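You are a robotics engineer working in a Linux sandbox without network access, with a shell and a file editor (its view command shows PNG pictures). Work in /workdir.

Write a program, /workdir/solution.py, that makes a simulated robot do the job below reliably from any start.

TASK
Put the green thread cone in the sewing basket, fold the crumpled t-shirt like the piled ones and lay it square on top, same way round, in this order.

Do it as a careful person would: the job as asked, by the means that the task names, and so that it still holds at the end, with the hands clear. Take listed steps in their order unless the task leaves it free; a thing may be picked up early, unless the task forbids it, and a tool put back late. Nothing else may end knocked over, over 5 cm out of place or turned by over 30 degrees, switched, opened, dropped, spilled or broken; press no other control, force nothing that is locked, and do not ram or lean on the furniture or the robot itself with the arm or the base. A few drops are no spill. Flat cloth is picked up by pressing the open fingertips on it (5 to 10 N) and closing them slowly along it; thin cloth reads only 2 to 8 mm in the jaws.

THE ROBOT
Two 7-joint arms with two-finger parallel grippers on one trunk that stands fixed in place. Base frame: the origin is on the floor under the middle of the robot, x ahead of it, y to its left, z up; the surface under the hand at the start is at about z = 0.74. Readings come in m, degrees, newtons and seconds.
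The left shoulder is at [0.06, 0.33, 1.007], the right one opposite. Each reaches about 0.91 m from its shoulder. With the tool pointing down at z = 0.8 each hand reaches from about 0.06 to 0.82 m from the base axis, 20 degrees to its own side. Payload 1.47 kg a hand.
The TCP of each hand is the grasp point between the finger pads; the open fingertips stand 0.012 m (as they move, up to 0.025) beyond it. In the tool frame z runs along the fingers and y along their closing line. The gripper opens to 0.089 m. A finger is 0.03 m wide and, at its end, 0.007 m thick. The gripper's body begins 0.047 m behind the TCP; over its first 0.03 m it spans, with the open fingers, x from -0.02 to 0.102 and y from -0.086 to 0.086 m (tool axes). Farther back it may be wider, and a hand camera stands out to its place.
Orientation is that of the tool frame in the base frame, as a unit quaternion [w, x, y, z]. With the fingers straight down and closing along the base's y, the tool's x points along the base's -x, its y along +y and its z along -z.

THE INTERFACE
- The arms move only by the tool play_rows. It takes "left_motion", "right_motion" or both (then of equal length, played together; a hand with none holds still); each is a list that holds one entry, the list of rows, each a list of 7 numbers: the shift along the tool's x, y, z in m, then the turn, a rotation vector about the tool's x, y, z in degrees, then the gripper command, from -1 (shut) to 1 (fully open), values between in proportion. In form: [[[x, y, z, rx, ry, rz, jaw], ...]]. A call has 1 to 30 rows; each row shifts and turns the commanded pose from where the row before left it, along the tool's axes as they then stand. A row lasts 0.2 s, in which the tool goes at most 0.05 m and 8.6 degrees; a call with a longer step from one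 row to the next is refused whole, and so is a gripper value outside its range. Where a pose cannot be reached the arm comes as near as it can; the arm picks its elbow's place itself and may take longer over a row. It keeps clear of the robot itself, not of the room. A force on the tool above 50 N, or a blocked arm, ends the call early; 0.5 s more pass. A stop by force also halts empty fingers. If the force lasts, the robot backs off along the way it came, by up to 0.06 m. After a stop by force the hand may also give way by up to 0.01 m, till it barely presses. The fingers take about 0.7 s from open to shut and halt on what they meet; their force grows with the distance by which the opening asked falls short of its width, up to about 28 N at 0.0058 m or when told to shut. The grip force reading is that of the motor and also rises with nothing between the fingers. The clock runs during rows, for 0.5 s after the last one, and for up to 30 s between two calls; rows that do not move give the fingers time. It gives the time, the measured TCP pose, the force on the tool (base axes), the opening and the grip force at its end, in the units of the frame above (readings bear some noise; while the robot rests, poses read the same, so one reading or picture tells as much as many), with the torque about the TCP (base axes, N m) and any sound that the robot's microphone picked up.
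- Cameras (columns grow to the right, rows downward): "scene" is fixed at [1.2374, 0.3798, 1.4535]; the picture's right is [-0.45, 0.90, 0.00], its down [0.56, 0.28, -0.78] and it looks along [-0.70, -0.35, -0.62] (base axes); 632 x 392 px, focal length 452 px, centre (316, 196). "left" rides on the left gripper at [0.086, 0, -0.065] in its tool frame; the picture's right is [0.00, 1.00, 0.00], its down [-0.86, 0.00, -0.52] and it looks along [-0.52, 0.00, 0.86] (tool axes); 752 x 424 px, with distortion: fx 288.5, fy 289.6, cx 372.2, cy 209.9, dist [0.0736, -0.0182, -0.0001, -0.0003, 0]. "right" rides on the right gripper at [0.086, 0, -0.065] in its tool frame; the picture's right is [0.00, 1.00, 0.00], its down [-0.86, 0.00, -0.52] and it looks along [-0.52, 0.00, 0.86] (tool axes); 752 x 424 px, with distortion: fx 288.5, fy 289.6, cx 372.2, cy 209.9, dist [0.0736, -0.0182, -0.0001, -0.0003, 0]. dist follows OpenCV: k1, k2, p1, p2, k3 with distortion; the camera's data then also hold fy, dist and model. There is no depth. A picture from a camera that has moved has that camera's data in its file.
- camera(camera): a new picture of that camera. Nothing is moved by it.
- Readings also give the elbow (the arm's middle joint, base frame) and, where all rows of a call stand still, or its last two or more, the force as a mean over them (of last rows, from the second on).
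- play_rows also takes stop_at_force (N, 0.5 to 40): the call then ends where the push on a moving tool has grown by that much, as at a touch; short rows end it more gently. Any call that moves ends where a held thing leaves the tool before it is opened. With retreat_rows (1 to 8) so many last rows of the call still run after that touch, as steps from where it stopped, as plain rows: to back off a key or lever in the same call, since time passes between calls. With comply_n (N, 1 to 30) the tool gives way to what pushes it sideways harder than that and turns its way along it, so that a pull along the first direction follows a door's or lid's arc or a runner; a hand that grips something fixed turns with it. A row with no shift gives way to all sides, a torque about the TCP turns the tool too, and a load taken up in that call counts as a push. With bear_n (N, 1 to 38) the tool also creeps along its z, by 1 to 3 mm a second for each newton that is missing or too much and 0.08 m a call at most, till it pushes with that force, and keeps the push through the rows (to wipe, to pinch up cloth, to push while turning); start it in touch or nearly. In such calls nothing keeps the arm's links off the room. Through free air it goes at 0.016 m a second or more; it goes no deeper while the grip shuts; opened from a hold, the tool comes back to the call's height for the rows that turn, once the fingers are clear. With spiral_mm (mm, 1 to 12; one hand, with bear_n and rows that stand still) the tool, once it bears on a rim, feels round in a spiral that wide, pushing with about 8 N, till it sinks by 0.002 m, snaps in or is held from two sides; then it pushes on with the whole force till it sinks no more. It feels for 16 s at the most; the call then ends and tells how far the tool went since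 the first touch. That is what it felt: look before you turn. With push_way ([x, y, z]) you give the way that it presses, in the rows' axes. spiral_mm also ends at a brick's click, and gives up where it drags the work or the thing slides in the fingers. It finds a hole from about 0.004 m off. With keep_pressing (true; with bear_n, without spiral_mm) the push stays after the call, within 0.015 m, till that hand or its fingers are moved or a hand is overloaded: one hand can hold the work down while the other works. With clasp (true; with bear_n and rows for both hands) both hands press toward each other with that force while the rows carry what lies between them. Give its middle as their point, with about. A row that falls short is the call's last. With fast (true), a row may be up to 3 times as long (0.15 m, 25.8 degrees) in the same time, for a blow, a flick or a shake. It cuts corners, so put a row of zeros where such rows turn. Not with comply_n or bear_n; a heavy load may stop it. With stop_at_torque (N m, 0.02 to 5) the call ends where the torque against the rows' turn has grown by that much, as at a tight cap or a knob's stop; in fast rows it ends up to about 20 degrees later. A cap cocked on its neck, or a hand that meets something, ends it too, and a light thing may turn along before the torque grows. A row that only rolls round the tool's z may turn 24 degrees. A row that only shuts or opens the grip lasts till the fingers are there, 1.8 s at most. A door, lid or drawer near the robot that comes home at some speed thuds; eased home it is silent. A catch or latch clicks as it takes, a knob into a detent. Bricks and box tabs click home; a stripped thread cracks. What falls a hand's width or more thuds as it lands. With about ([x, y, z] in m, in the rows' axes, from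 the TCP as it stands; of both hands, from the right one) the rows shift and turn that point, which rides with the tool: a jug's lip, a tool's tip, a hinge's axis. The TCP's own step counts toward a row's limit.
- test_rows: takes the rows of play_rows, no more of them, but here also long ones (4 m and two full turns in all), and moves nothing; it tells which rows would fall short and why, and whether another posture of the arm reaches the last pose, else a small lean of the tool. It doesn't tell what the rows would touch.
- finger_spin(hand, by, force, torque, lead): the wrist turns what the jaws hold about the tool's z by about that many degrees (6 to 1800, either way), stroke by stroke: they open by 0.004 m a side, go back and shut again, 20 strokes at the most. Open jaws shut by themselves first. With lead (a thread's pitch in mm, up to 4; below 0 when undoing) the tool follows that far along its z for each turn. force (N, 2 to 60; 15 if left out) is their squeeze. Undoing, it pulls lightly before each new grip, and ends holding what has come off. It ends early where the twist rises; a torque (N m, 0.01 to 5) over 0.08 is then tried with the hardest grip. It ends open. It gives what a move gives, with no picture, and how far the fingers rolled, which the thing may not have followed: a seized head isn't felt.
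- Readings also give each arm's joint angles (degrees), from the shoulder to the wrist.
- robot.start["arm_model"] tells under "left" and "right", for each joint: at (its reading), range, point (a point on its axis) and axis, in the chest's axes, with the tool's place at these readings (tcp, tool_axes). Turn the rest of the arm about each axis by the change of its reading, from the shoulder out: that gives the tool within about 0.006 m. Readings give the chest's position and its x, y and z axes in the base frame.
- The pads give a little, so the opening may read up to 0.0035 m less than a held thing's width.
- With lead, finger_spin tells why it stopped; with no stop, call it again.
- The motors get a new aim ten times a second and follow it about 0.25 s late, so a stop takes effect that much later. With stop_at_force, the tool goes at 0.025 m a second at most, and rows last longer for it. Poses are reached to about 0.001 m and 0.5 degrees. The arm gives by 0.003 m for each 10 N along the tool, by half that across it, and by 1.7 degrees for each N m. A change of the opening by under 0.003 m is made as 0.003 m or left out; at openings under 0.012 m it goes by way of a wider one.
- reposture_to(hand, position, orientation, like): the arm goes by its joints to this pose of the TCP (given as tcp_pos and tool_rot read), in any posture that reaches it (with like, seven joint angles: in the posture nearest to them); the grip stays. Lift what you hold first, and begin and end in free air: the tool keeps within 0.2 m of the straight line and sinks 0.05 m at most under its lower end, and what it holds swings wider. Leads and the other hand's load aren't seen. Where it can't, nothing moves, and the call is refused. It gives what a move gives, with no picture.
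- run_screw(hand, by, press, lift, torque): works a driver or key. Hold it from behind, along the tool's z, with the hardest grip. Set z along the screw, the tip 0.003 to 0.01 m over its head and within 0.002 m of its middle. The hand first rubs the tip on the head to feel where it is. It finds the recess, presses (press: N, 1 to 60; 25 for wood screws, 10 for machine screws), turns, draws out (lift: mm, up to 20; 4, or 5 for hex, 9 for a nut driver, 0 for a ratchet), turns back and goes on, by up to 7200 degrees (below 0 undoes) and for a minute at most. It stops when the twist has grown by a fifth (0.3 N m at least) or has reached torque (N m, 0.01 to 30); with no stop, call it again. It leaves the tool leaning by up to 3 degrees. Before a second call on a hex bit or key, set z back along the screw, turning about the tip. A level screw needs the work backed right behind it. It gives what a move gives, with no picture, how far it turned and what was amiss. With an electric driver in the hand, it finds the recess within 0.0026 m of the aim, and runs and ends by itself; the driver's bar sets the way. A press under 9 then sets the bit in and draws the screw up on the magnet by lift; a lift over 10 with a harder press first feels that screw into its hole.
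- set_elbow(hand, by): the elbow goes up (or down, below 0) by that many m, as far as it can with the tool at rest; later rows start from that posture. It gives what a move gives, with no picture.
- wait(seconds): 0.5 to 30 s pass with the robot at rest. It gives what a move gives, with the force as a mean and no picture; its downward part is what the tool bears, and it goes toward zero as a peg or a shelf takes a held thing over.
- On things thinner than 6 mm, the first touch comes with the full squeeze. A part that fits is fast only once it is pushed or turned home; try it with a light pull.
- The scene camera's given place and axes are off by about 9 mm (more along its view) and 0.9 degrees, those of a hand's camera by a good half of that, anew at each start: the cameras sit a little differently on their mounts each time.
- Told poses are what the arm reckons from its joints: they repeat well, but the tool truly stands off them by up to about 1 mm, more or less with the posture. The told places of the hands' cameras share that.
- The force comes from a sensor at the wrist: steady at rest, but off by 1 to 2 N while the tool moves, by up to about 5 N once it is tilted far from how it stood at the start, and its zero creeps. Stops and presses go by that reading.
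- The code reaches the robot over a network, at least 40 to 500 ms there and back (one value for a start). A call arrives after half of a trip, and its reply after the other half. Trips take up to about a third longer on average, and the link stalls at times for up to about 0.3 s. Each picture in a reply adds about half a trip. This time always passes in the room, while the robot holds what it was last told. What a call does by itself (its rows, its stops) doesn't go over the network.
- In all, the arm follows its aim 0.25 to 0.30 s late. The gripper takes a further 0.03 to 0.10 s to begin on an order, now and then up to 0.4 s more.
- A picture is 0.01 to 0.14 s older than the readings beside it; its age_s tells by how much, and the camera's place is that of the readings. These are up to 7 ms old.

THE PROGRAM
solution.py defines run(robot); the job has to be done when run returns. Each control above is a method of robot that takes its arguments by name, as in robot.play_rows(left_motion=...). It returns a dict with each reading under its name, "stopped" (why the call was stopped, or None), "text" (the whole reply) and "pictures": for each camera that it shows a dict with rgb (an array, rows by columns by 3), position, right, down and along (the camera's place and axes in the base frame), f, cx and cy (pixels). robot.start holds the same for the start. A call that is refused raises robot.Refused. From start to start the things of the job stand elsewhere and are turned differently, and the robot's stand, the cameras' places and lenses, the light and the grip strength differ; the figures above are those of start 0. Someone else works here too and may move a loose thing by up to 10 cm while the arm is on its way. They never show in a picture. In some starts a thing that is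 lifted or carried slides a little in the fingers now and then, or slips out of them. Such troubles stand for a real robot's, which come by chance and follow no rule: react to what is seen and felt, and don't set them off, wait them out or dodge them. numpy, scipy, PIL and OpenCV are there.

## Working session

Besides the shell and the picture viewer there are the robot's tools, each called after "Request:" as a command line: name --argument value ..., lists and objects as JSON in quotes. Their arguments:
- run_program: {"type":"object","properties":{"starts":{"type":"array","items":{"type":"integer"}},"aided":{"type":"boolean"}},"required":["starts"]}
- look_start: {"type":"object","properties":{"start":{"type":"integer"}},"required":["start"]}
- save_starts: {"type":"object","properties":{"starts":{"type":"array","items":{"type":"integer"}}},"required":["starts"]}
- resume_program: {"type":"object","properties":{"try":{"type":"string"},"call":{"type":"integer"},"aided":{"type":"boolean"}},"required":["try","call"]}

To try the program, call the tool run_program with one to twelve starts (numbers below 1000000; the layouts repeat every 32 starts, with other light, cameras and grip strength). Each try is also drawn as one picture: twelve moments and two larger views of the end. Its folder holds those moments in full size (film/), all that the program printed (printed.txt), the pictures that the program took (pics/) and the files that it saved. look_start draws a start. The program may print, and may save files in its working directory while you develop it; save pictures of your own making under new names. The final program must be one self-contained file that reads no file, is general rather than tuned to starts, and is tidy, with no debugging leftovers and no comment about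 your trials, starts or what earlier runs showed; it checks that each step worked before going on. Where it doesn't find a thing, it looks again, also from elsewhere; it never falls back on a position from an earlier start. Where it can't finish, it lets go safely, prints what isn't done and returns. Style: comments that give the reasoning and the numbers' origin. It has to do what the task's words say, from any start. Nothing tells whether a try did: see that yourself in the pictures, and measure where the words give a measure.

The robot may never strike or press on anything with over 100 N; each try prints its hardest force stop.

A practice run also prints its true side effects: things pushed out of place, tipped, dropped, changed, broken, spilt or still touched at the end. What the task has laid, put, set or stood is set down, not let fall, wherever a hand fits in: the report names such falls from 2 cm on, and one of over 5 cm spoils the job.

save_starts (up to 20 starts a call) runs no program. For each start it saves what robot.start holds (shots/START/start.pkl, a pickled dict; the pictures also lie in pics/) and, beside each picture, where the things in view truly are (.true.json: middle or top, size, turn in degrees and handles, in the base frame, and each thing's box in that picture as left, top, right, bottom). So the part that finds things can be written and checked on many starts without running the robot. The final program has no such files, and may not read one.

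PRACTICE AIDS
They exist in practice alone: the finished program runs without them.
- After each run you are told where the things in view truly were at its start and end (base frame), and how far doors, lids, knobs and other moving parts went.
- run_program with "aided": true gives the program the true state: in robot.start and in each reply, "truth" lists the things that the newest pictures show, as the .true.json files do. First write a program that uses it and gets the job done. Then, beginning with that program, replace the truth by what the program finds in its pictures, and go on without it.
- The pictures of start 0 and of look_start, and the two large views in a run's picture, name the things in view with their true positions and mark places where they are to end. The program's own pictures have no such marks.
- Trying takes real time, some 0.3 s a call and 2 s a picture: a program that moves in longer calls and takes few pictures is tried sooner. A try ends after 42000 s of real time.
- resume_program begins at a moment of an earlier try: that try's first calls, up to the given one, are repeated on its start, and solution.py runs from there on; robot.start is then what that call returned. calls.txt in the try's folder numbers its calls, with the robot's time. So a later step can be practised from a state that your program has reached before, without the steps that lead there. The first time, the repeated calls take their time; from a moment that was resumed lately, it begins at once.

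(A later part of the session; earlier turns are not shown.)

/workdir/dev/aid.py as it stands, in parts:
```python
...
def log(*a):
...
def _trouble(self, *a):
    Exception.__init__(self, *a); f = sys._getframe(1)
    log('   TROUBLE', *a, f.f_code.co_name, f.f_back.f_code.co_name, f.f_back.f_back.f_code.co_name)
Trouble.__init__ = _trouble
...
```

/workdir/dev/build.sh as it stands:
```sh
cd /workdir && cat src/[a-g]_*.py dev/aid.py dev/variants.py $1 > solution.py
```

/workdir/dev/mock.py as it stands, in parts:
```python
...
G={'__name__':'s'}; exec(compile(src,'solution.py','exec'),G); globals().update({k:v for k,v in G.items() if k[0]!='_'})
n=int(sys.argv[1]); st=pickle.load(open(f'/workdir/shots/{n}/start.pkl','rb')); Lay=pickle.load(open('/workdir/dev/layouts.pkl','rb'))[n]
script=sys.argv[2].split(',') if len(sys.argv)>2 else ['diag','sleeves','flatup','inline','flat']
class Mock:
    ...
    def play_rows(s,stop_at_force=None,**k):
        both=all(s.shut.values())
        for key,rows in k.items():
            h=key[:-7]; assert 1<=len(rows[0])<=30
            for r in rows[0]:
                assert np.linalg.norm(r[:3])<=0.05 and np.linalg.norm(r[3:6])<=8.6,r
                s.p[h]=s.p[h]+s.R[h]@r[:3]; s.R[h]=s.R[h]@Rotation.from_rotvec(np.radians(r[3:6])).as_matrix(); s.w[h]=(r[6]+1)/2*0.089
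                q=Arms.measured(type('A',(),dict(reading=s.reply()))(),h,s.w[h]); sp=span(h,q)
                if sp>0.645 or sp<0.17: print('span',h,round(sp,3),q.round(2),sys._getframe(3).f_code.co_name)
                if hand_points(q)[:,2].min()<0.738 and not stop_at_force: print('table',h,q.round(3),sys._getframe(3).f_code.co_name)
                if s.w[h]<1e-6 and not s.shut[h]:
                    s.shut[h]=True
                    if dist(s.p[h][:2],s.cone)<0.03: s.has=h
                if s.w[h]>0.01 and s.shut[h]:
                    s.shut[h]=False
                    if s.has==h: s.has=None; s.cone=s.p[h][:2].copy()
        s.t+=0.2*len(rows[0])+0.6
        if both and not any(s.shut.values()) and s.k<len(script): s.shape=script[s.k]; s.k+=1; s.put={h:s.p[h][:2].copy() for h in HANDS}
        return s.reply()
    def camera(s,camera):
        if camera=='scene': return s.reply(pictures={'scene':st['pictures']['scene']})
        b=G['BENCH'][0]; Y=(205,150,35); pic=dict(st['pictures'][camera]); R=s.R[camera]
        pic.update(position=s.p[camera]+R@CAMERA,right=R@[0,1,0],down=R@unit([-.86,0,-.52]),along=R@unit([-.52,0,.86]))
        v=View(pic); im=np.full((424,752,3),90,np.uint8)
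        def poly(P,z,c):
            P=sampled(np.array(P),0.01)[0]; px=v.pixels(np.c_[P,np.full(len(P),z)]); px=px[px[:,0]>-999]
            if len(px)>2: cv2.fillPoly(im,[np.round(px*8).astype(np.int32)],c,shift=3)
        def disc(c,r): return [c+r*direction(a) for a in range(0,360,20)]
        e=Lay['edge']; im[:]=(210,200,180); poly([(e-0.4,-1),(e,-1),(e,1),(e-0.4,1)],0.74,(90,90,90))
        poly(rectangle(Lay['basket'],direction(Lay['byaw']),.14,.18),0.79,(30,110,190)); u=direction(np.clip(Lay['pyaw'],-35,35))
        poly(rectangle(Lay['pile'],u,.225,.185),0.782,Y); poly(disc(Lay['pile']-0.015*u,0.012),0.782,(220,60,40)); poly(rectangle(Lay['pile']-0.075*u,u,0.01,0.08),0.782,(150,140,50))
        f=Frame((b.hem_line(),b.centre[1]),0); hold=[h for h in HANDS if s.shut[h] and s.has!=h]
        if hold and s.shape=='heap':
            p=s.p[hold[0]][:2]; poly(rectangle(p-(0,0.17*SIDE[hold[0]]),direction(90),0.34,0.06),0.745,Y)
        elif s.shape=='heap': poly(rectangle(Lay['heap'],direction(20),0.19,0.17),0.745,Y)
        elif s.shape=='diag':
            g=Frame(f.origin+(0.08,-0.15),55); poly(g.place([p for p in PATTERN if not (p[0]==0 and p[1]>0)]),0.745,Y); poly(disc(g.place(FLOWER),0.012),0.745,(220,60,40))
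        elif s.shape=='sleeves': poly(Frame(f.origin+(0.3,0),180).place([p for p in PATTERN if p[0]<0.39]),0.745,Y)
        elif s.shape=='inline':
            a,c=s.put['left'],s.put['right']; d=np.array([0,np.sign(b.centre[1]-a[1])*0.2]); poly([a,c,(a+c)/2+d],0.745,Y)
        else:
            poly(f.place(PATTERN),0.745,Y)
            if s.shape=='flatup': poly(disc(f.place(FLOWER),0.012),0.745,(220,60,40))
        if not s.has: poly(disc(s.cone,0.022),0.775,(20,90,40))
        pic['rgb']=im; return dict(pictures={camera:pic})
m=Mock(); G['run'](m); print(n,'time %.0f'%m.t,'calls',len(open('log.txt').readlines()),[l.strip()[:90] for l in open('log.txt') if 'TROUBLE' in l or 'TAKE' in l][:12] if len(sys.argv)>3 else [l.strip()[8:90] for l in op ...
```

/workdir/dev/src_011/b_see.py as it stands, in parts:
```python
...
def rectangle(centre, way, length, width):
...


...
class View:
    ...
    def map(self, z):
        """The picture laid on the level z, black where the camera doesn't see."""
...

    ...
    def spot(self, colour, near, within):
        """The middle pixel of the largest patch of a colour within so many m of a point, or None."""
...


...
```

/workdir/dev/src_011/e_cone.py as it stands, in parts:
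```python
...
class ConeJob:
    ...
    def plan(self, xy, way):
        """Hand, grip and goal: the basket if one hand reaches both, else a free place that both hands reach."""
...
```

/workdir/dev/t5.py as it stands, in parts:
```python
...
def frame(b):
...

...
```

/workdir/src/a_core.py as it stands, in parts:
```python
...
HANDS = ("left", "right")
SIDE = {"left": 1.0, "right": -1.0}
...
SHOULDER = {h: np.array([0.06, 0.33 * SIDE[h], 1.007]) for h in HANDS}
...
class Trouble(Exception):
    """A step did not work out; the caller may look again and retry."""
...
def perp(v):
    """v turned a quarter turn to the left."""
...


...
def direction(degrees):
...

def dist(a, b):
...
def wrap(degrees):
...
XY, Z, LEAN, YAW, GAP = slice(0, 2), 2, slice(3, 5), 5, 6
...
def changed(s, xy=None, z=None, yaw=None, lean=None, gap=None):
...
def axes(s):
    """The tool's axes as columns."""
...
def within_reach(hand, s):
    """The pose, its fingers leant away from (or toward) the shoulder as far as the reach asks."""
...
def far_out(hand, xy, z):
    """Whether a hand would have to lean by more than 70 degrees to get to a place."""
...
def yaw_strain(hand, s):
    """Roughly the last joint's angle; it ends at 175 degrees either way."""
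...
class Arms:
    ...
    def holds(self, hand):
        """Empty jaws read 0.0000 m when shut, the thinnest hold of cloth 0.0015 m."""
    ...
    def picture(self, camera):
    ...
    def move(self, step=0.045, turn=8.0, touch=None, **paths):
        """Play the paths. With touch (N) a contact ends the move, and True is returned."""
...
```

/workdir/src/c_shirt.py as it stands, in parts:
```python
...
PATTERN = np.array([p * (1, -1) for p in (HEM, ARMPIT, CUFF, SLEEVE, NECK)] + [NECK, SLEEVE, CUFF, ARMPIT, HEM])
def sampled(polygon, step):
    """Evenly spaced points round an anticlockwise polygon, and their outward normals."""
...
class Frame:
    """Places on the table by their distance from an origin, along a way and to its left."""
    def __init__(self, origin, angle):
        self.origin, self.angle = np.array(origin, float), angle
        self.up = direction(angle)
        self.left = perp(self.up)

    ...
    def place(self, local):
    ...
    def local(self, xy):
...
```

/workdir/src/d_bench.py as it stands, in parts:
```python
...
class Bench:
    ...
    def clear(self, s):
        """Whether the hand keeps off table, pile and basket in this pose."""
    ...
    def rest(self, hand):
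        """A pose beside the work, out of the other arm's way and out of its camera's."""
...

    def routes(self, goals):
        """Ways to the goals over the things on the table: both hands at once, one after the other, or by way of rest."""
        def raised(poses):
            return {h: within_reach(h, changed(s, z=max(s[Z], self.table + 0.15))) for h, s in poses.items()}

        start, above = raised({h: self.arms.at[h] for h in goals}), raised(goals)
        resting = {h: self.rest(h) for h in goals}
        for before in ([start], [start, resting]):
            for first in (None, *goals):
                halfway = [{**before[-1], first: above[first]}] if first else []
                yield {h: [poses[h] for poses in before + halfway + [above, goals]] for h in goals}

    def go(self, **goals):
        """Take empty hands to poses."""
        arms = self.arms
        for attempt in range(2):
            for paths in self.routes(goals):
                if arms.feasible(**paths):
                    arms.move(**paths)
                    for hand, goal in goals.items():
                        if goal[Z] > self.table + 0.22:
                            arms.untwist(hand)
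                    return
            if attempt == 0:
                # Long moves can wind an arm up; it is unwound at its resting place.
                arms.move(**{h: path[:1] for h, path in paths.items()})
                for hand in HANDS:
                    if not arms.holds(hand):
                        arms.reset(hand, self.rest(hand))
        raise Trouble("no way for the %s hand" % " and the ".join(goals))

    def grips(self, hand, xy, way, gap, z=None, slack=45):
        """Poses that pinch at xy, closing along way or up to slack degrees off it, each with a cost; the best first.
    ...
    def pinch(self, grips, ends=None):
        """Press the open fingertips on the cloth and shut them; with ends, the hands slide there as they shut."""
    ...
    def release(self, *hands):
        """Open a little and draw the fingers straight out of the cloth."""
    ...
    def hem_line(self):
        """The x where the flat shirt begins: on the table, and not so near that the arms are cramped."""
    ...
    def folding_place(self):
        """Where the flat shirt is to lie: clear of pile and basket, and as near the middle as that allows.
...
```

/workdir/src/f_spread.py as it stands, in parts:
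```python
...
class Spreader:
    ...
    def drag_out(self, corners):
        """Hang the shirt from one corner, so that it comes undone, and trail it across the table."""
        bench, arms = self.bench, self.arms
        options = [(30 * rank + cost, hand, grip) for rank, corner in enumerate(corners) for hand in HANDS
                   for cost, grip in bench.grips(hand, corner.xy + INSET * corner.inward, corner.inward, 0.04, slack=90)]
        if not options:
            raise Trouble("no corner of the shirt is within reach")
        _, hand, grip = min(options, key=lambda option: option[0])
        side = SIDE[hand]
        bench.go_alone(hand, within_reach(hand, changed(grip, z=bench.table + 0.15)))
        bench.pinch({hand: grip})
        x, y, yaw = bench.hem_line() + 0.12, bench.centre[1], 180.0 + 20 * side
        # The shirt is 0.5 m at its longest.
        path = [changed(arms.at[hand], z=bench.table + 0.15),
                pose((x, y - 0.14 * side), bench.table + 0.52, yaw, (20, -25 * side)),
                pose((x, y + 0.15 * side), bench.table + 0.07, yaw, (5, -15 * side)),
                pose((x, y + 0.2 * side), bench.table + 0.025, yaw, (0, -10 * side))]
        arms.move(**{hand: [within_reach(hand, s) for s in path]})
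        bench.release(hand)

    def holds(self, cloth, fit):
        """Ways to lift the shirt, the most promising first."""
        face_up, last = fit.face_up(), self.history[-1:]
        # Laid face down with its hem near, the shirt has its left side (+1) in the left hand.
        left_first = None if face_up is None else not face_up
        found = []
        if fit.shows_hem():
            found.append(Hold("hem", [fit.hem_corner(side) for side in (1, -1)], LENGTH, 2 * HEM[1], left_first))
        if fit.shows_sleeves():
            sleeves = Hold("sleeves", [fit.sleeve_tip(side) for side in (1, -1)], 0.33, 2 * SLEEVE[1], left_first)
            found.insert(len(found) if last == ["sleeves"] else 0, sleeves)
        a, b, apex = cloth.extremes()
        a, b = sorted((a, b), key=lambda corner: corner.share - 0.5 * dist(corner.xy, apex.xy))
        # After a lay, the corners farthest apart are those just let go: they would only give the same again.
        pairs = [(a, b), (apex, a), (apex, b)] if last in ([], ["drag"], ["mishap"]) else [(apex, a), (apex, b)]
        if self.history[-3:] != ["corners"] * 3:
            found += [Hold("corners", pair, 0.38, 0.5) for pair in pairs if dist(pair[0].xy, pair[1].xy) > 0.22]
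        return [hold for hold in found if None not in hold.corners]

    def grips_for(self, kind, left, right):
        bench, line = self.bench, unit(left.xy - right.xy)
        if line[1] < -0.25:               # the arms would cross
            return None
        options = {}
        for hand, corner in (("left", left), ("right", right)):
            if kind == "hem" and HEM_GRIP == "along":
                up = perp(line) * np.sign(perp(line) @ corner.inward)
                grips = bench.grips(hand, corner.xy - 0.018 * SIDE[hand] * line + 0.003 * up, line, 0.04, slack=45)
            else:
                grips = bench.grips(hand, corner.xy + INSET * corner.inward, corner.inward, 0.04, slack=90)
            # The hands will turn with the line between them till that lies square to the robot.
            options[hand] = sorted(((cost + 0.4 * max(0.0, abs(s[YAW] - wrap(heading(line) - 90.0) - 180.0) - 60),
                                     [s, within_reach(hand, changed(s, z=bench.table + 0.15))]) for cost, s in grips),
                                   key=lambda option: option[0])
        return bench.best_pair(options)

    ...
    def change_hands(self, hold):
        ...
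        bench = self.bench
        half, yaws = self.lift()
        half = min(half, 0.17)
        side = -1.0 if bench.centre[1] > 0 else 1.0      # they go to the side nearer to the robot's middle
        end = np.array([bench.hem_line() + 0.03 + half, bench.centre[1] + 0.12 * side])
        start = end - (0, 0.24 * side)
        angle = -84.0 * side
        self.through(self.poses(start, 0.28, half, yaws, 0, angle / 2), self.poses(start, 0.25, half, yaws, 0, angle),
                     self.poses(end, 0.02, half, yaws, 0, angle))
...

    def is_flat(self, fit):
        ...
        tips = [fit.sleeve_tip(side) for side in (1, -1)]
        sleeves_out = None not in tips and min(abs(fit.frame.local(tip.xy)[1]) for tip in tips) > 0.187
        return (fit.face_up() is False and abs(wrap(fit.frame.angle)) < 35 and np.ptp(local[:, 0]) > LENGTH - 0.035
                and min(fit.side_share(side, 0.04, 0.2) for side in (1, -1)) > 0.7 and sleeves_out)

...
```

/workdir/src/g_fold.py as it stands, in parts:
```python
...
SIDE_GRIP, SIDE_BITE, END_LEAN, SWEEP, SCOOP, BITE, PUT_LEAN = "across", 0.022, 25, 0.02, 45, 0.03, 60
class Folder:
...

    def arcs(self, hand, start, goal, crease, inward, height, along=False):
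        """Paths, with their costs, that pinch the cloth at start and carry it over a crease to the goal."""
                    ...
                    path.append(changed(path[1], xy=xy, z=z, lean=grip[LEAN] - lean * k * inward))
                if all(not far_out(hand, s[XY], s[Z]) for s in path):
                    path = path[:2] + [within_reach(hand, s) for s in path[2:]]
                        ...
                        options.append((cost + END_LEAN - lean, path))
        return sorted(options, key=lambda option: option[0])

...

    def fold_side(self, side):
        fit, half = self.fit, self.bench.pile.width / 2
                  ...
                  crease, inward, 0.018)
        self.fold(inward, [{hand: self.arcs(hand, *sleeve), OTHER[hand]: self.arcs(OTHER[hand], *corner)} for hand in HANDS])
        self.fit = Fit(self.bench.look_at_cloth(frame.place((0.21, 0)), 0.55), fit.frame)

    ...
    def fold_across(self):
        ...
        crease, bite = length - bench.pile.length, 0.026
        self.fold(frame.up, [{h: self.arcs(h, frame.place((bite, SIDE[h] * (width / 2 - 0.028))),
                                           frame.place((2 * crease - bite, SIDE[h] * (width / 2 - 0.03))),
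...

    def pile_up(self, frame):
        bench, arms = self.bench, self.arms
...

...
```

```bash
cd /workdir; python3 - <<'EOF'
s=open('src/f_spread.py').read()
s=s.replace('''        sleeves_out = None not in tips and min(abs(fit.frame.local(tip.xy)[1]) for tip in tips) > 0.187
''','''        # A sleeve's true tip is sharp; where it is tucked under, the outline is round or the corner lies too low.
        sleeves_out = all(tip and tip.share < 0.39 and abs(fit.frame.local(tip.xy)[1]) > 0.175
                          and fit.frame.local(tip.xy)[0] > local[:, 0].max() - 0.14 for tip in tips)
''')
s=s.replace('''found.insert(len(found) if last == ["sleeves"] else 0, sleeves)''','''found.insert(len(found) if last == ["sleeves"] or face_up is None else 0, sleeves)''')
open('src/f_spread.py','w').write(s)
s=open('dev/mock.py').read()
s=s.replace("['diag','sleeves','flatup','inline','flat']","['line','diag','sleeves','flatup','inline','sleeves','flat','half','strip','packet','none']")
s=s.replace("both=all(s.shut.values())","both=any(s.shut[h] and s.has!=h for h in HANDS)")
s=s.replace("f=Frame((b.hem_line(),b.centre[1]),0); hold","f=Frame((b.hem_line(),b.centre[1]),0)\n        if s.shape in('flat','flatup','half','strip','packet'):\n            if not hasattr(s,'spot'): s.spot=b.folding_place()\n            f=s.spot\n        hold")
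s=s.replace("""        elif s.shape=='diag':""","""        elif s.shape=='line': poly(rectangle(np.array([b.hem_line()+0.12,b.centre[1]]),direction(90),0.4,0.08),0.745,Y)
        elif s.shape=='none': pass
        elif s.shape in('half','strip','packet'):
            poly(f.place([(max(u,0.205) if s.shape=='packet' else u,np.clip(v,-1 if s.shape=='half' else -0.093,0.093)) for u,v in sampled(PATTERN,0.005)[0]]),0.745,Y)
        elif s.shape=='diag':""")
s=s.replace("poly(Frame(f.origin+(0.3,0),180).place([p for p in PATTERN if p[0]<0.39]),0.745,Y)","poly(Frame(f.origin+(0.31,0),180).place([p for p in PATTERN if p[0]<0.39]),0.745,Y)")
s=s.replace("if 'TROUBLE' in l or 'TAKE' in l][:12]","if 'TROUBLE' in l or 'TAKE' in l or 'PAIR' in l][:32]").replace("print(n,'time %.0f'%m.t,","print(n,'edge %.2f y0 %.2f'%(G['BENCH'][0].edge,G['BENCH'][0].centre[1]),hasattr(m,'spot') and (m.spot.origin.round(2).tolist(),m.spot.angle),m.shape,'time %.0f'%m.t,")
open('dev/mock.py','w').write(s)
EOF
cat > dev/variants.py <<'EOF'

VARIANTS = {}
EOF
sh dev/build.sh; time python3 dev/mock.py 1; grep "PAIR\|TAKE\|STRIP\|FIT" /tmp/mock/log.txt
```

```text
span right 0.17 [ 3.5000e-01 -4.7000e-01  8.4000e-01  5.4780e+01  2.4490e+01  1.1409e+02
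  3.0000e-02] pile_up
span right 0.168 [ 3.5000e-01 -4.7000e-01  8.5000e-01  5.4780e+01  2.4490e+01  1.1409e+02
  3.0000e-02] pile_up
1 edge 0.19 y0 0.01 ([0.34, 0.0], 0) none time 309 calls 201 ['the shirt could not be taken the other way round change_hands step run']
   FIT score 0.36 hem 0 sleeves 0 area 0.032 angle 20 face_up None [ 0.448 -0.058]
   FIT score 0.35 hem 0 sleeves 0 area 0.032 angle -90 face_up None [0.347 0.211]
   PAIR [149, 144] (14, [([0.0, -0.0, 136.0], [0.0, 0.0, 136.0]), ([0.0, -0.0, 142.0], [0.0, -0.0, 142.0])])
   TAKE corners True [array([ 0.424, -0.189]), array([0.497, 0.208])]
   FIT score 1.21 hem 0 sleeves 1 area 0.099 angle 55 face_up True [ 0.42  -0.139]
   PAIR [129, 14] (41, [([0.0, 0.0, 226.0], [0.0, 0.0, 226.0]), ([14.0, 27.0, 242.0], [14.0, 27.0, 242.0])])
   TAKE sleeves False [array([0.406, 0.244]), array([ 0.786, -0.022])]
   FIT score 1.08 hem 1 sleeves 1 area 0.103 angle 180 face_up None [0.65 0.01]
   PAIR [145, 148] (19, [([0.0, -0.0, 134.0], [0.0, 0.0, 134.0]), ([0.0, 0.0, 223.0], [0.0, 0.0, 223.0])])
   TAKE hem True [array([ 0.647, -0.141]), array([0.647, 0.16 ])]
   FIT score 1.74 hem 1 sleeves 1 area 0.137 angle 0 face_up True [0.34 0.  ]
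   PAIR [149, 149] (4, [([0.0, -0.0, 168.0], [0.0, 0.0, 168.0]), ([0.0, 0.0, 193.0], [0.0, 0.0, 193.0])])
   TAKE sleeves False [array([0.648, 0.234]), array([ 0.65 , -0.231])]
   PAIR [19, 145] (88, [([-0.0, -40.0, 90.0], [-0.0, -40.0, 90.0]), ([0.0, -0.0, 110.0], [0.0, -0.0, 110.0])])
   PAIR [152, 116] (50, [([1.0, -10.0, 275.0], [1.0, -10.0, 275.0]), ([0.0, 0.0, 240.0], [0.0, 0.0, 240.0])])
   TAKE sleeves True [array([ 0.704, -0.124]), array([ 0.374, -0.088])]
   FIT score 1.08 hem 1 sleeves 1 area 0.103 angle 180 face_up None [0.65 0.01]
   PAIR [145, 148] (19, [([0.0, -0.0, 134.0], [0.0, 0.0, 134.0]), ([0.0, 0.0, 223.0], [0.0, 0.0, 223.0])])
   TAKE hem True [array([ 0.647, -0.141]), array([0.647, 0.16 ])]
   FIT score 1.59 hem 1 sleeves 1 area 0.137 angle 0 face_up False [0.34 0.  ]
   PAIR [72, 105] (19, [([0.0, 0.0, 180.0], [10.0, 19.0, 180.0]), ([10.0, 0.0, 180.0], [10.0, 25.0, 180.0])])
   PAIR [10, 76] (82, [([20.0, 0.0, 180.0], [20.0, 25.0, 180.0]), ([26.0, 15.0, 210.0], [26.0, 40.0, 210.0])])
   FIT score 1.00 hem 0 sleeves 1 area 0.107 angle -0 face_up False [0.34  0.001]
   PAIR [10, 76] (92, [([29.0, -8.0, 165.0], [29.0, -33.0, 165.0]), ([29.0, -8.0, 165.0], [29.0, -33.0, 165.0])])
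   PAIR [72, 105] (19, [([10.0, -0.0, 180.0], [10.0, -25.0, 180.0]), ([0.0, -0.0, 180.0], [10.0, -19.0, 180.0])])
   FIT score 0.40 hem 0 sleeves 0 area 0.078 angle -0 face_up False [0.34  0.001]
   STRIP [0.34  0.001] 0.0 length 0.426 width 0.186
   PAIR [104, 104] (31, [([0.0, -10.0, 270.0], [-5.0, -18.0, 270.0]), ([0.0, -0.0, 90.0], [-1.0, 10.0, 90.0])])
   STRIP [0.548 0.001] -0.1 length 0.216 width 0.182
real	0m5.327s
user	0m5.384s
sys	0m0.326s
```

```bash
cd /workdir; for n in $(seq 0 31); do python3 dev/mock.py $n line,sleeves,flatup,inline,sleeves,flat,half,strip,packet,none 2>&1 | grep -v "^span right 0.1[5-7]\|^  [0-9]" | cut -c1-210 | tail -3; grep PAIR /tmp/mock/log.txt | tail -5 | sed 's/.*\] (\?\([0-9N]*\).*/\1/' | tr '\n' ' '; echo; done 2>&1 | paste -sd' ' | sed 's/  */ /g; s/ \([0-9]* edge\)/\n\1/g'
```

```text
0 edge 0.38 y0 -0.03 ([0.41, 0.01], -5) none time 284 calls 183 [] 35 N N 17 29
1 edge 0.19 y0 0.01 ([0.34, 0.0], 0) none time 280 calls 183 [] 19 82 92 19 31
2 edge 0.36 y0 0.13 ([0.41, 0.02], 10) none time 288 calls 186 [] 17 N N 52 29
3 edge 0.28 y0 -0.00 ([0.34, -0.0], 0) none time 304 calls 189 [] 19 82 82 19 31
4 edge 0.21 y0 -0.09 ([0.34, -0.0], 0) none time 284 calls 185 [] 19 82 82 19 31
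5 edge 0.26 y0 -0.05 ([0.34, 0.0], 0) none time 281 calls 185 [] 19 74 82 19 31
6 edge 0.23 y0 -0.09 ([0.34, 0.0], 0) none time 286 calls 185 [] 19 82 82 19 31
7 edge 0.18 y0 0.06 ([0.34, 0.01], 0) none time 283 calls 185 [] 19 82 82 19 31 Not done: no way for the left and the right hand
8 edge 0.26 y0 0.13 ([0.34, -0.0], 15) half time 218 calls 147 ['no way for the left and the right hand go pinch fold'] 21 10 103 58 36
9 edge 0.19 y0 0.03 ([0.34, 0.0], 0) none time 300 calls 189 [] 19 82 82 19 31
10 edge 0.25 y0 0.01 ([0.34, 0.0], 0) none time 281 calls 185 [] 19 82 82 19 31 Not done: no way for the left and the right hand
11 edge 0.21 y0 0.10 ([0.34, -0.0], 5) half time 218 calls 147 ['no way for the left and the right hand go pinch fold'] 19 18 82 73 27
12 edge 0.19 y0 -0.09 ([0.34, -0.0], 0) none time 303 calls 189 [] 19 93 82 19 31
13 edge 0.19 y0 -0.00 ([0.34, -0.0], 0) none time 283 calls 186 [] 19 82 82 19 31
14 edge 0.40 y0 -0.09 ([0.44, 0.0], -5) none time 287 calls 184 [] 51 N N 26 29
15 edge 0.20 y0 -0.01 ([0.34, 0.0], 0) none time 301 calls 189 [] 19 82 82 19 31
16 edge 0.19 y0 -0.04 ([0.34, -0.0], 0) none time 303 calls 189 [] 19 82 82 19 31
17 edge 0.20 y0 0.05 ([0.34, 0.0], 0) none time 282 calls 185 [] 19 82 82 19 31 Not done: no way for the left and the right hand
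18 edge 0.32 y0 -0.13 ([0.38, 0.0], -15) flat time 206 calls 135 ['no way for the left and the right hand go pinch fold'] 61 34 18 63 N
19 edge 0.23 y0 -0.17 ([0.34, -0.03], -10) none time 308 calls 189 [] 28 50 N 10 38 Not done: no way for the left and the right hand
20 edge 0.28 y0 -0.10 ([0.34, -0.01], -10) flat time 202 calls 133 ['no way for the left and the right hand go pinch fold'] 75 38 21 28 67 Not done: no way for the left and the right hand
21 edge 0.42 y0 -0.10 ([0.45, 0.0], -5) flat time 221 calls 153 ["a place is out of the left arm's reach within_reach poses change_hands", 'no way for the left and the right hand go pinch fold'] 13 11 27 67 N Not done: no way for the left and the right hand
22 edge 0.28 y0 -0.20 ([0.34, -0.07], -5) half time 227 calls 148 ['no way for the left and the right hand go pinch fold'] 22 19 45 N 18 Not done: no way for the left and the right hand
23 edge 0.20 y0 0.10 ([0.34, 0.01], 10) half time 216 calls 145 ['no way for the left and the right hand go pinch fold'] 20 10 N 52 28 Not done: no way for the left and the right hand
24 edge 0.38 y0 -0.08 ([0.43, 0.0], -10) flat time 204 calls 135 ['no way for the left and the right hand go pinch fold'] 107 47 20 51 N
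25 edge 0.16 y0 -0.11 ([0.34, -0.0], 0) none time 285 calls 185 [] 19 82 82 19 31 Not done: no way for the left and the right hand
26 edge 0.37 y0 0.25 ([0.4, 0.18], 5) flat time 208 calls 140 ["a place is out of the right arm's reach within_reach poses change_hands", 'no way for the left and the right hand go pinch fold'] 16 14 32 34 N
27 edge 0.23 y0 0.13 ([0.34, 0.0], 5) none time 305 calls 189 [] 18 98 73 27 31
28 edge 0.24 y0 -0.07 ([0.34, -0.0], 0) none time 305 calls 189 [] 19 82 74 19 31
29 edge 0.29 y0 0.17 ([0.34, 0.03], 10) none time 287 calls 183 [] 10 N 53 28 38 Not done: no way for the left and the right hand
30 edge 0.29 y0 0.14 ([0.34, 0.01], 10) half time 220 calls 147 ['no way for the left and the right hand go pinch fold'] 20 10 97 67 28 Not done: no way for the left and the right hand
31 edge 0.28 y0 0.14 ([0.34, -0.0], 15) half time 220 calls 147 ['no way for the left and the right hand go pinch fold'] 16 10 103 N 52 
```

```bash
cd /workdir; python3 - <<'EOF'
s=open('src/d_bench.py').read()
a=s.index('    def routes(self'); b=s.index('    def go(self')
s=s[:a]+'''    def raised(self, hand, s):
        return within_reach(hand, changed(s, z=max(s[Z], self.table + 0.15)))

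    def routes(self, goals):
        """Ways to the goals over the things on the table: directly or by way of rest, both at once or in turn."""
        def orders(legs):
            yield [dict(zip(legs, poses)) for poses in zip(*legs.values())]
            for hands in itertools.permutations(legs) if len(legs) == 2 else ():
                yield [{hand: s} for hand in hands for s in legs[hand]]

        at = self.arms.at
        leave = {h: [self.raised(h, at[h]), self.rest(h)] for h in goals}
        arrive = {h: [self.raised(h, s), s] for h, s in goals.items()}
        for stations in itertools.chain(orders({h: leave[h][:1] + arrive[h] for h in goals}),
                                        (a + b for a in orders(leave) for b in orders(arrive))):
            paths = {h: [at[h]] for h in goals}
            for station in stations:
                for hand, path in paths.items():
                    path.append(station.get(hand, path[-1]))
            yield {h: path[1:] for h, path in paths.items()}

'''+s[b:]
s=s.replace('''                arms.move(**{h: path[:1] for h, path in paths.items()})
''','''                arms.move(**{h: [self.raised(h, arms.at[h])] for h in goals})
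''')
open('src/d_bench.py','w').write(s)
s=open('src/f_spread.py').read()
s=s.replace('''        half = min(half, 0.17)
''','''        near = bench.hem_line() + 0.03
        half = min(half, (0.72 - near) / 2)              # either hand can pinch as far out as x = 0.72 m
''').replace("end = np.array([bench.hem_line() + 0.03 + half,","end = np.array([near + half,").replace("angle = -84.0 * side","angle = 84.0 * side")
s=s.replace("within_reach(hand, changed(grip, z=bench.table + 0.15))","bench.raised(hand, grip)").replace("[s, within_reach(hand, changed(s, z=bench.table + 0.15))]","[s, bench.raised(hand, s)]")
open('src/f_spread.py','w').write(s)
EOF
cat > dev/all.sh <<'EOF'
for n in ${1:-$(seq 0 31)}; do python3 dev/mock.py $n line,sleeves,flatup,inline,sleeves,flat,half,strip,packet,none 2>&1 | grep -v "^span right 0.1[5-7]\|^  [0-9]" | cut -c1-210 | tail -3 | grep -v "none time.*\[\]"; done
EOF
sh dev/build.sh; sh dev/all.sh
```

```text
Not done: a place is out of the right arm's reach
26 edge 0.37 y0 0.25 ([0.4, 0.18], 5) half time 225 calls 143 ["a place is out of the right arm's reach within_reach arcs fold_side"]
```

```bash
cd /workdir; python3 - <<'EOF'
s=open('src/g_fold.py').read()
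old=s[s.index("                if all(not far_out(hand, s[XY], s[Z]) for s in path):"):s.index("        return sorted(options, key=lambda option: option[0])")]
new='''                try:
                    path[2:] = [within_reach(hand, s) for s in path[2:]]
                except Trouble:
                    continue
                if max(yaw_strain(hand, s) for s in path) < 135:
                    options.append((cost + END_LEAN - lean, path))
'''
s=s.replace(old,new)
open('src/g_fold.py','w').write(s)
EOF
cat > dev/variants.py <<'EOF'

def _v(hem, inset, side, sbite, lean, sweep, scoop, bite, put):
    return dict(HEM_GRIP=hem, INSET=inset, SIDE_GRIP=side, SIDE_BITE=sbite, END_LEAN=lean, SWEEP=sweep, SCOOP=scoop, BITE=bite, PUT_LEAN=put)
VARIANTS = {
 1: _v('diagonal', 0.014, 'across', 0.022, 25, 0.02, 45, 0.03, 60),
 7: _v('along', 0.014, 'across', 0.022, 25, 0.0, 0, 0.03, 60),
 10: _v('diagonal', 0.010, 'along', 0.022, 25, 0.0, 55, 0.04, 60),
 13: _v('along', 0.014, 'across', 0.016, 0, 0.02, 30, 0.03, 45),
 4: _v('along', 0.018, 'along', 0.022, 25, 0.02, 45, 0.04, 60),
 27: _v('diagonal', 0.014, 'across', 0.022, 0, 0.0, 55, 0.03, 30),
 16: _v('along', 0.014, 'across', 0.016, 25, 0.0, 0, 0.04, 45),
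 3: _v('diagonal', 0.010, 'across', 0.016, 25, 0.02, 45, 0.035, 60),
 22: _v('along', 0.010, 'along', 0.022, 0, 0.0, 45, 0.03, 45),
 26: _v('diagonal', 0.018, 'across', 0.022, 25, 0.02, 45, 0.04, 60),
 0: _v('along', 0.014, 'across', 0.028, 25, 0.02, 30, 0.04, 0),
 21: _v('diagonal', 0.014, 'across', 0.022, 25, 0.0, 0, 0.025, 60)}
EOF
sh dev/build.sh; sh dev/all.sh "1 7 10 13 4 27 16 3 22 26 0 21"; echo done
```

```text
table right [7.8000e-01 1.5200e-01 7.6700e-01 3.2404e+01 4.6757e+01 9.4923e+01
 3.0000e-02] let_go
26 edge 0.37 y0 0.25 ([0.4, 0.18], 5) packet time 256 calls 179 ["a place is out of the right arm's reach within_reach arcs fold_side", "a place is out of the right arm's reach within_reach arcs fold_side", "a 
done
```

```bash
cd /workdir; python3 dev/mock.py 26 line,sleeves,flatup,inline,sleeves,flat,half,strip,packet,none 2>&1 | cut -c1-150 | tail -8; grep "TROUBLE\|PAIR\|STRIP" /tmp/mock/log.txt | uniq -c | tail -12 | cut -c1-200
```

```text
table right [ 0.78   0.152  0.767 32.404 46.757 94.923  0.   ] fold
Not done: a place is out of the right arm's reach
table right [7.8000e-01 1.5200e-01 7.6700e-01 3.2404e+01 4.6757e+01 9.4923e+01
 3.0000e-02] let_go
table right [7.8000e-01 1.5200e-01 7.6700e-01 3.2404e+01 4.6757e+01 9.4923e+01
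 3.0000e-02] let_go
26 edge 0.37 y0 0.25 ([0.4, 0.18], 5) packet time 256 calls 179 ["a place is out of the right arm's reach within_reach arcs fold_side", "a place is ou
      1    PAIR [152, 8] (68, [([5.0, -8.0, 302.0], [5.0, -8.0, 302.0]), ([15.0, 37.0, 248.0], [15.0, 37.0, 248.0])])
      1    PAIR [116, 142] (46, [([-0.0, -0.0, 68.0], [-0.0, 0.0, 68.0]), ([-11.0, 17.0, 122.0], [-11.0, 17.0, 122.0])])
      1    PAIR [135, 22] (32, [([0.0, -0.0, 145.0], [0.0, -0.0, 145.0]), ([16.0, 12.0, 217.0], [16.0, 12.0, 217.0])])
      1    PAIR [54, 28] (34, [([0.0, 0.0, 185.0], [2.0, 24.0, 185.0]), ([30.0, 3.0, 185.0], [28.0, 27.0, 185.0])])
      1    PAIR [0, 44] None
      2    TROUBLE a place is out of the right arm's reach within_reach arcs fold_side
      1    PAIR [18, 96] (53, [([20.0, 2.0, 185.0], [22.0, -23.0, 185.0]), ([30.0, 3.0, 185.0], [32.0, -22.0, 185.0])])
      1    PAIR [26, 85] (57, [([0.0, 0.0, 185.0], [2.0, -25.0, 185.0]), ([9.0, 3.0, 200.0], [35.0, 25.0, 200.0])])
      1    STRIP [0.403 0.177] 364.9 length 0.426 width 0.186
     15    TROUBLE a place is out of the right arm's reach within_reach arcs fold_across
      1    PAIR [124, 88] (28, [([-0.0, 0.0, 275.0], [3.0, -4.0, 275.0]), ([-1.0, 10.0, 95.0], [32.0, 47.0, 95.0])])
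      1    TROUBLE a place is out of the right arm's reach within_reach fold fold_across
```

```bash
cd /workdir; python3 - <<'EOF'
s=open('src/c_shirt.py').read()
s=s.replace("self.origin, self.angle = np.array(origin, float), angle","self.origin, self.angle = np.array(origin, float), wrap(angle)")
open('src/c_shirt.py','w').write(s)
s=open('src/g_fold.py').read()
a=s.index("    def arcs(self"); b=s.index("    def fold_side(self")
s=s[:a]+'''    def arcs(self, hand, start, goal, crease, inward, height, along=False, pull=0.0):
        """Paths, with their costs, that pinch the cloth at start and carry it over a crease to the goal."""
        bench, gap, options = self.bench, 0.04, []
        before, after = (crease - start) @ inward, (goal - crease) @ inward
        aside = (goal - start) - ((goal - start) @ inward) * inward
        for cost, grip in bench.grips(hand, start, perp(inward) if along else inward, gap, slack=30):
            # The inner finger stays where it presses and the outer one sweeps the edge up to it.
            closing = axes(grip)[:2, 1]
            opened = grip if along else changed(grip, xy=grip[XY] - closing * np.sign(closing @ inward) * (gap / 2 - 0.002))
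            shut = changed(grip, gap=0.0)
            drawn = changed(shut, xy=grip[XY] - pull * inward, z=grip[Z] + 0.004)
            for lean in ({END_LEAN, 0} if bench.clear(opened) else ()):
                path = [drawn]
                for k in np.linspace(0, 1, 7)[1:]:
                    # The radius grows to the full length of the flap on the way up, which draws out any pleat.
                    share = min(1.0, 2 * k)
                    radius = before + (after - before) * share
                    path.append(changed(shut, xy=drawn[XY] + share * aside + inward * (before - radius * np.cos(np.pi * k)),
                                        z=grip[Z] + 0.85 * radius * np.sin(np.pi * k) + height * k,
                                        lean=grip[LEAN] - lean * k * inward))
                path += [changed(path[-1], gap=0.02), changed(path[-1], xy=path[-1][XY] + SWEEP * inward, gap=0.02)]
                if any(far_out(hand, s[XY], s[Z]) for s in path):
                    continue
                try:
                    path = [within_reach(hand, s) for s in path]
                except Trouble:
                    continue
                if max(yaw_strain(hand, s) for s in path) < 135 and all(bench.clear(s) for s in path):
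                    options.append((cost + END_LEAN - lean, [opened, shut] + path))
        return sorted(options, key=lambda option: option[0])

    def fold(self, plans):
        """Make a fold with both hands, by the cheapest of the plans."""
        bench, arms = self.bench, self.arms
        plans = [plan for plan in map(bench.best_pair, plans) if plan]
        if not plans:
            raise Trouble("an edge of the shirt is out of reach")
        paths = min(plans, key=lambda plan: plan[0])[1]
        bench.pinch({h: path[0] for h, path in paths.items()}, {h: path[1] for h, path in paths.items()})
        arms.move(step=0.022, **{h: path[2:-2] for h, path in paths.items()})
        arms.picture("scene")
        if not all(arms.holds(hand) for hand in HANDS):
            raise Trouble("the shirt slipped out of a hand")
        if SWEEP:
            arms.move(step=0.01, **{h: [path[-2], path[-2], path[-1]] for h, path in paths.items()})
        bench.release(*HANDS)

'''+s[b:]
s=s.replace("self.fold(inward, [{hand","self.fold([{hand")
a=s.index("        self.fold(frame.up, [{h"); b=s.index("    def pile_up(self")
s=s[:a]+'''        # Far out the hands would lie too flat, so the shirt is first drawn nearer, its hem over the table's edge if need be.
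        pull = np.clip(max(dist(frame.place((2 * crease, SIDE[h] * 0.06)), SHOULDER[h][:2]) for h in HANDS) - 0.75, 0.0, 0.13)
        self.fold([{h: self.arcs(h, frame.place((bite, SIDE[h] * (width / 2 - 0.028))),
                                 frame.place((2 * crease - bite, SIDE[h] * (width / 2 - 0.03))),
                                 frame.place((crease, 0)), frame.up, 0.024, pull=pull) for h in HANDS}])
        return Frame(frame.place((crease - pull, 0)), frame.angle)

'''+s[b:]
open('src/g_fold.py','w').write(s)
s=open('dev/aid.py').read()
s=s.replace("""    log('   TROUBLE', *a""","""    f.f_back.f_code.co_name in ('arcs', '<listcomp>') and 'arcs' in (f.f_back.f_code.co_name, f.f_back.f_back.f_code.co_name) or log('   TROUBLE', *a""")
open('dev/aid.py','w').write(s)
EOF
sh dev/build.sh; sh dev/all.sh; echo done
```

```text
done
```

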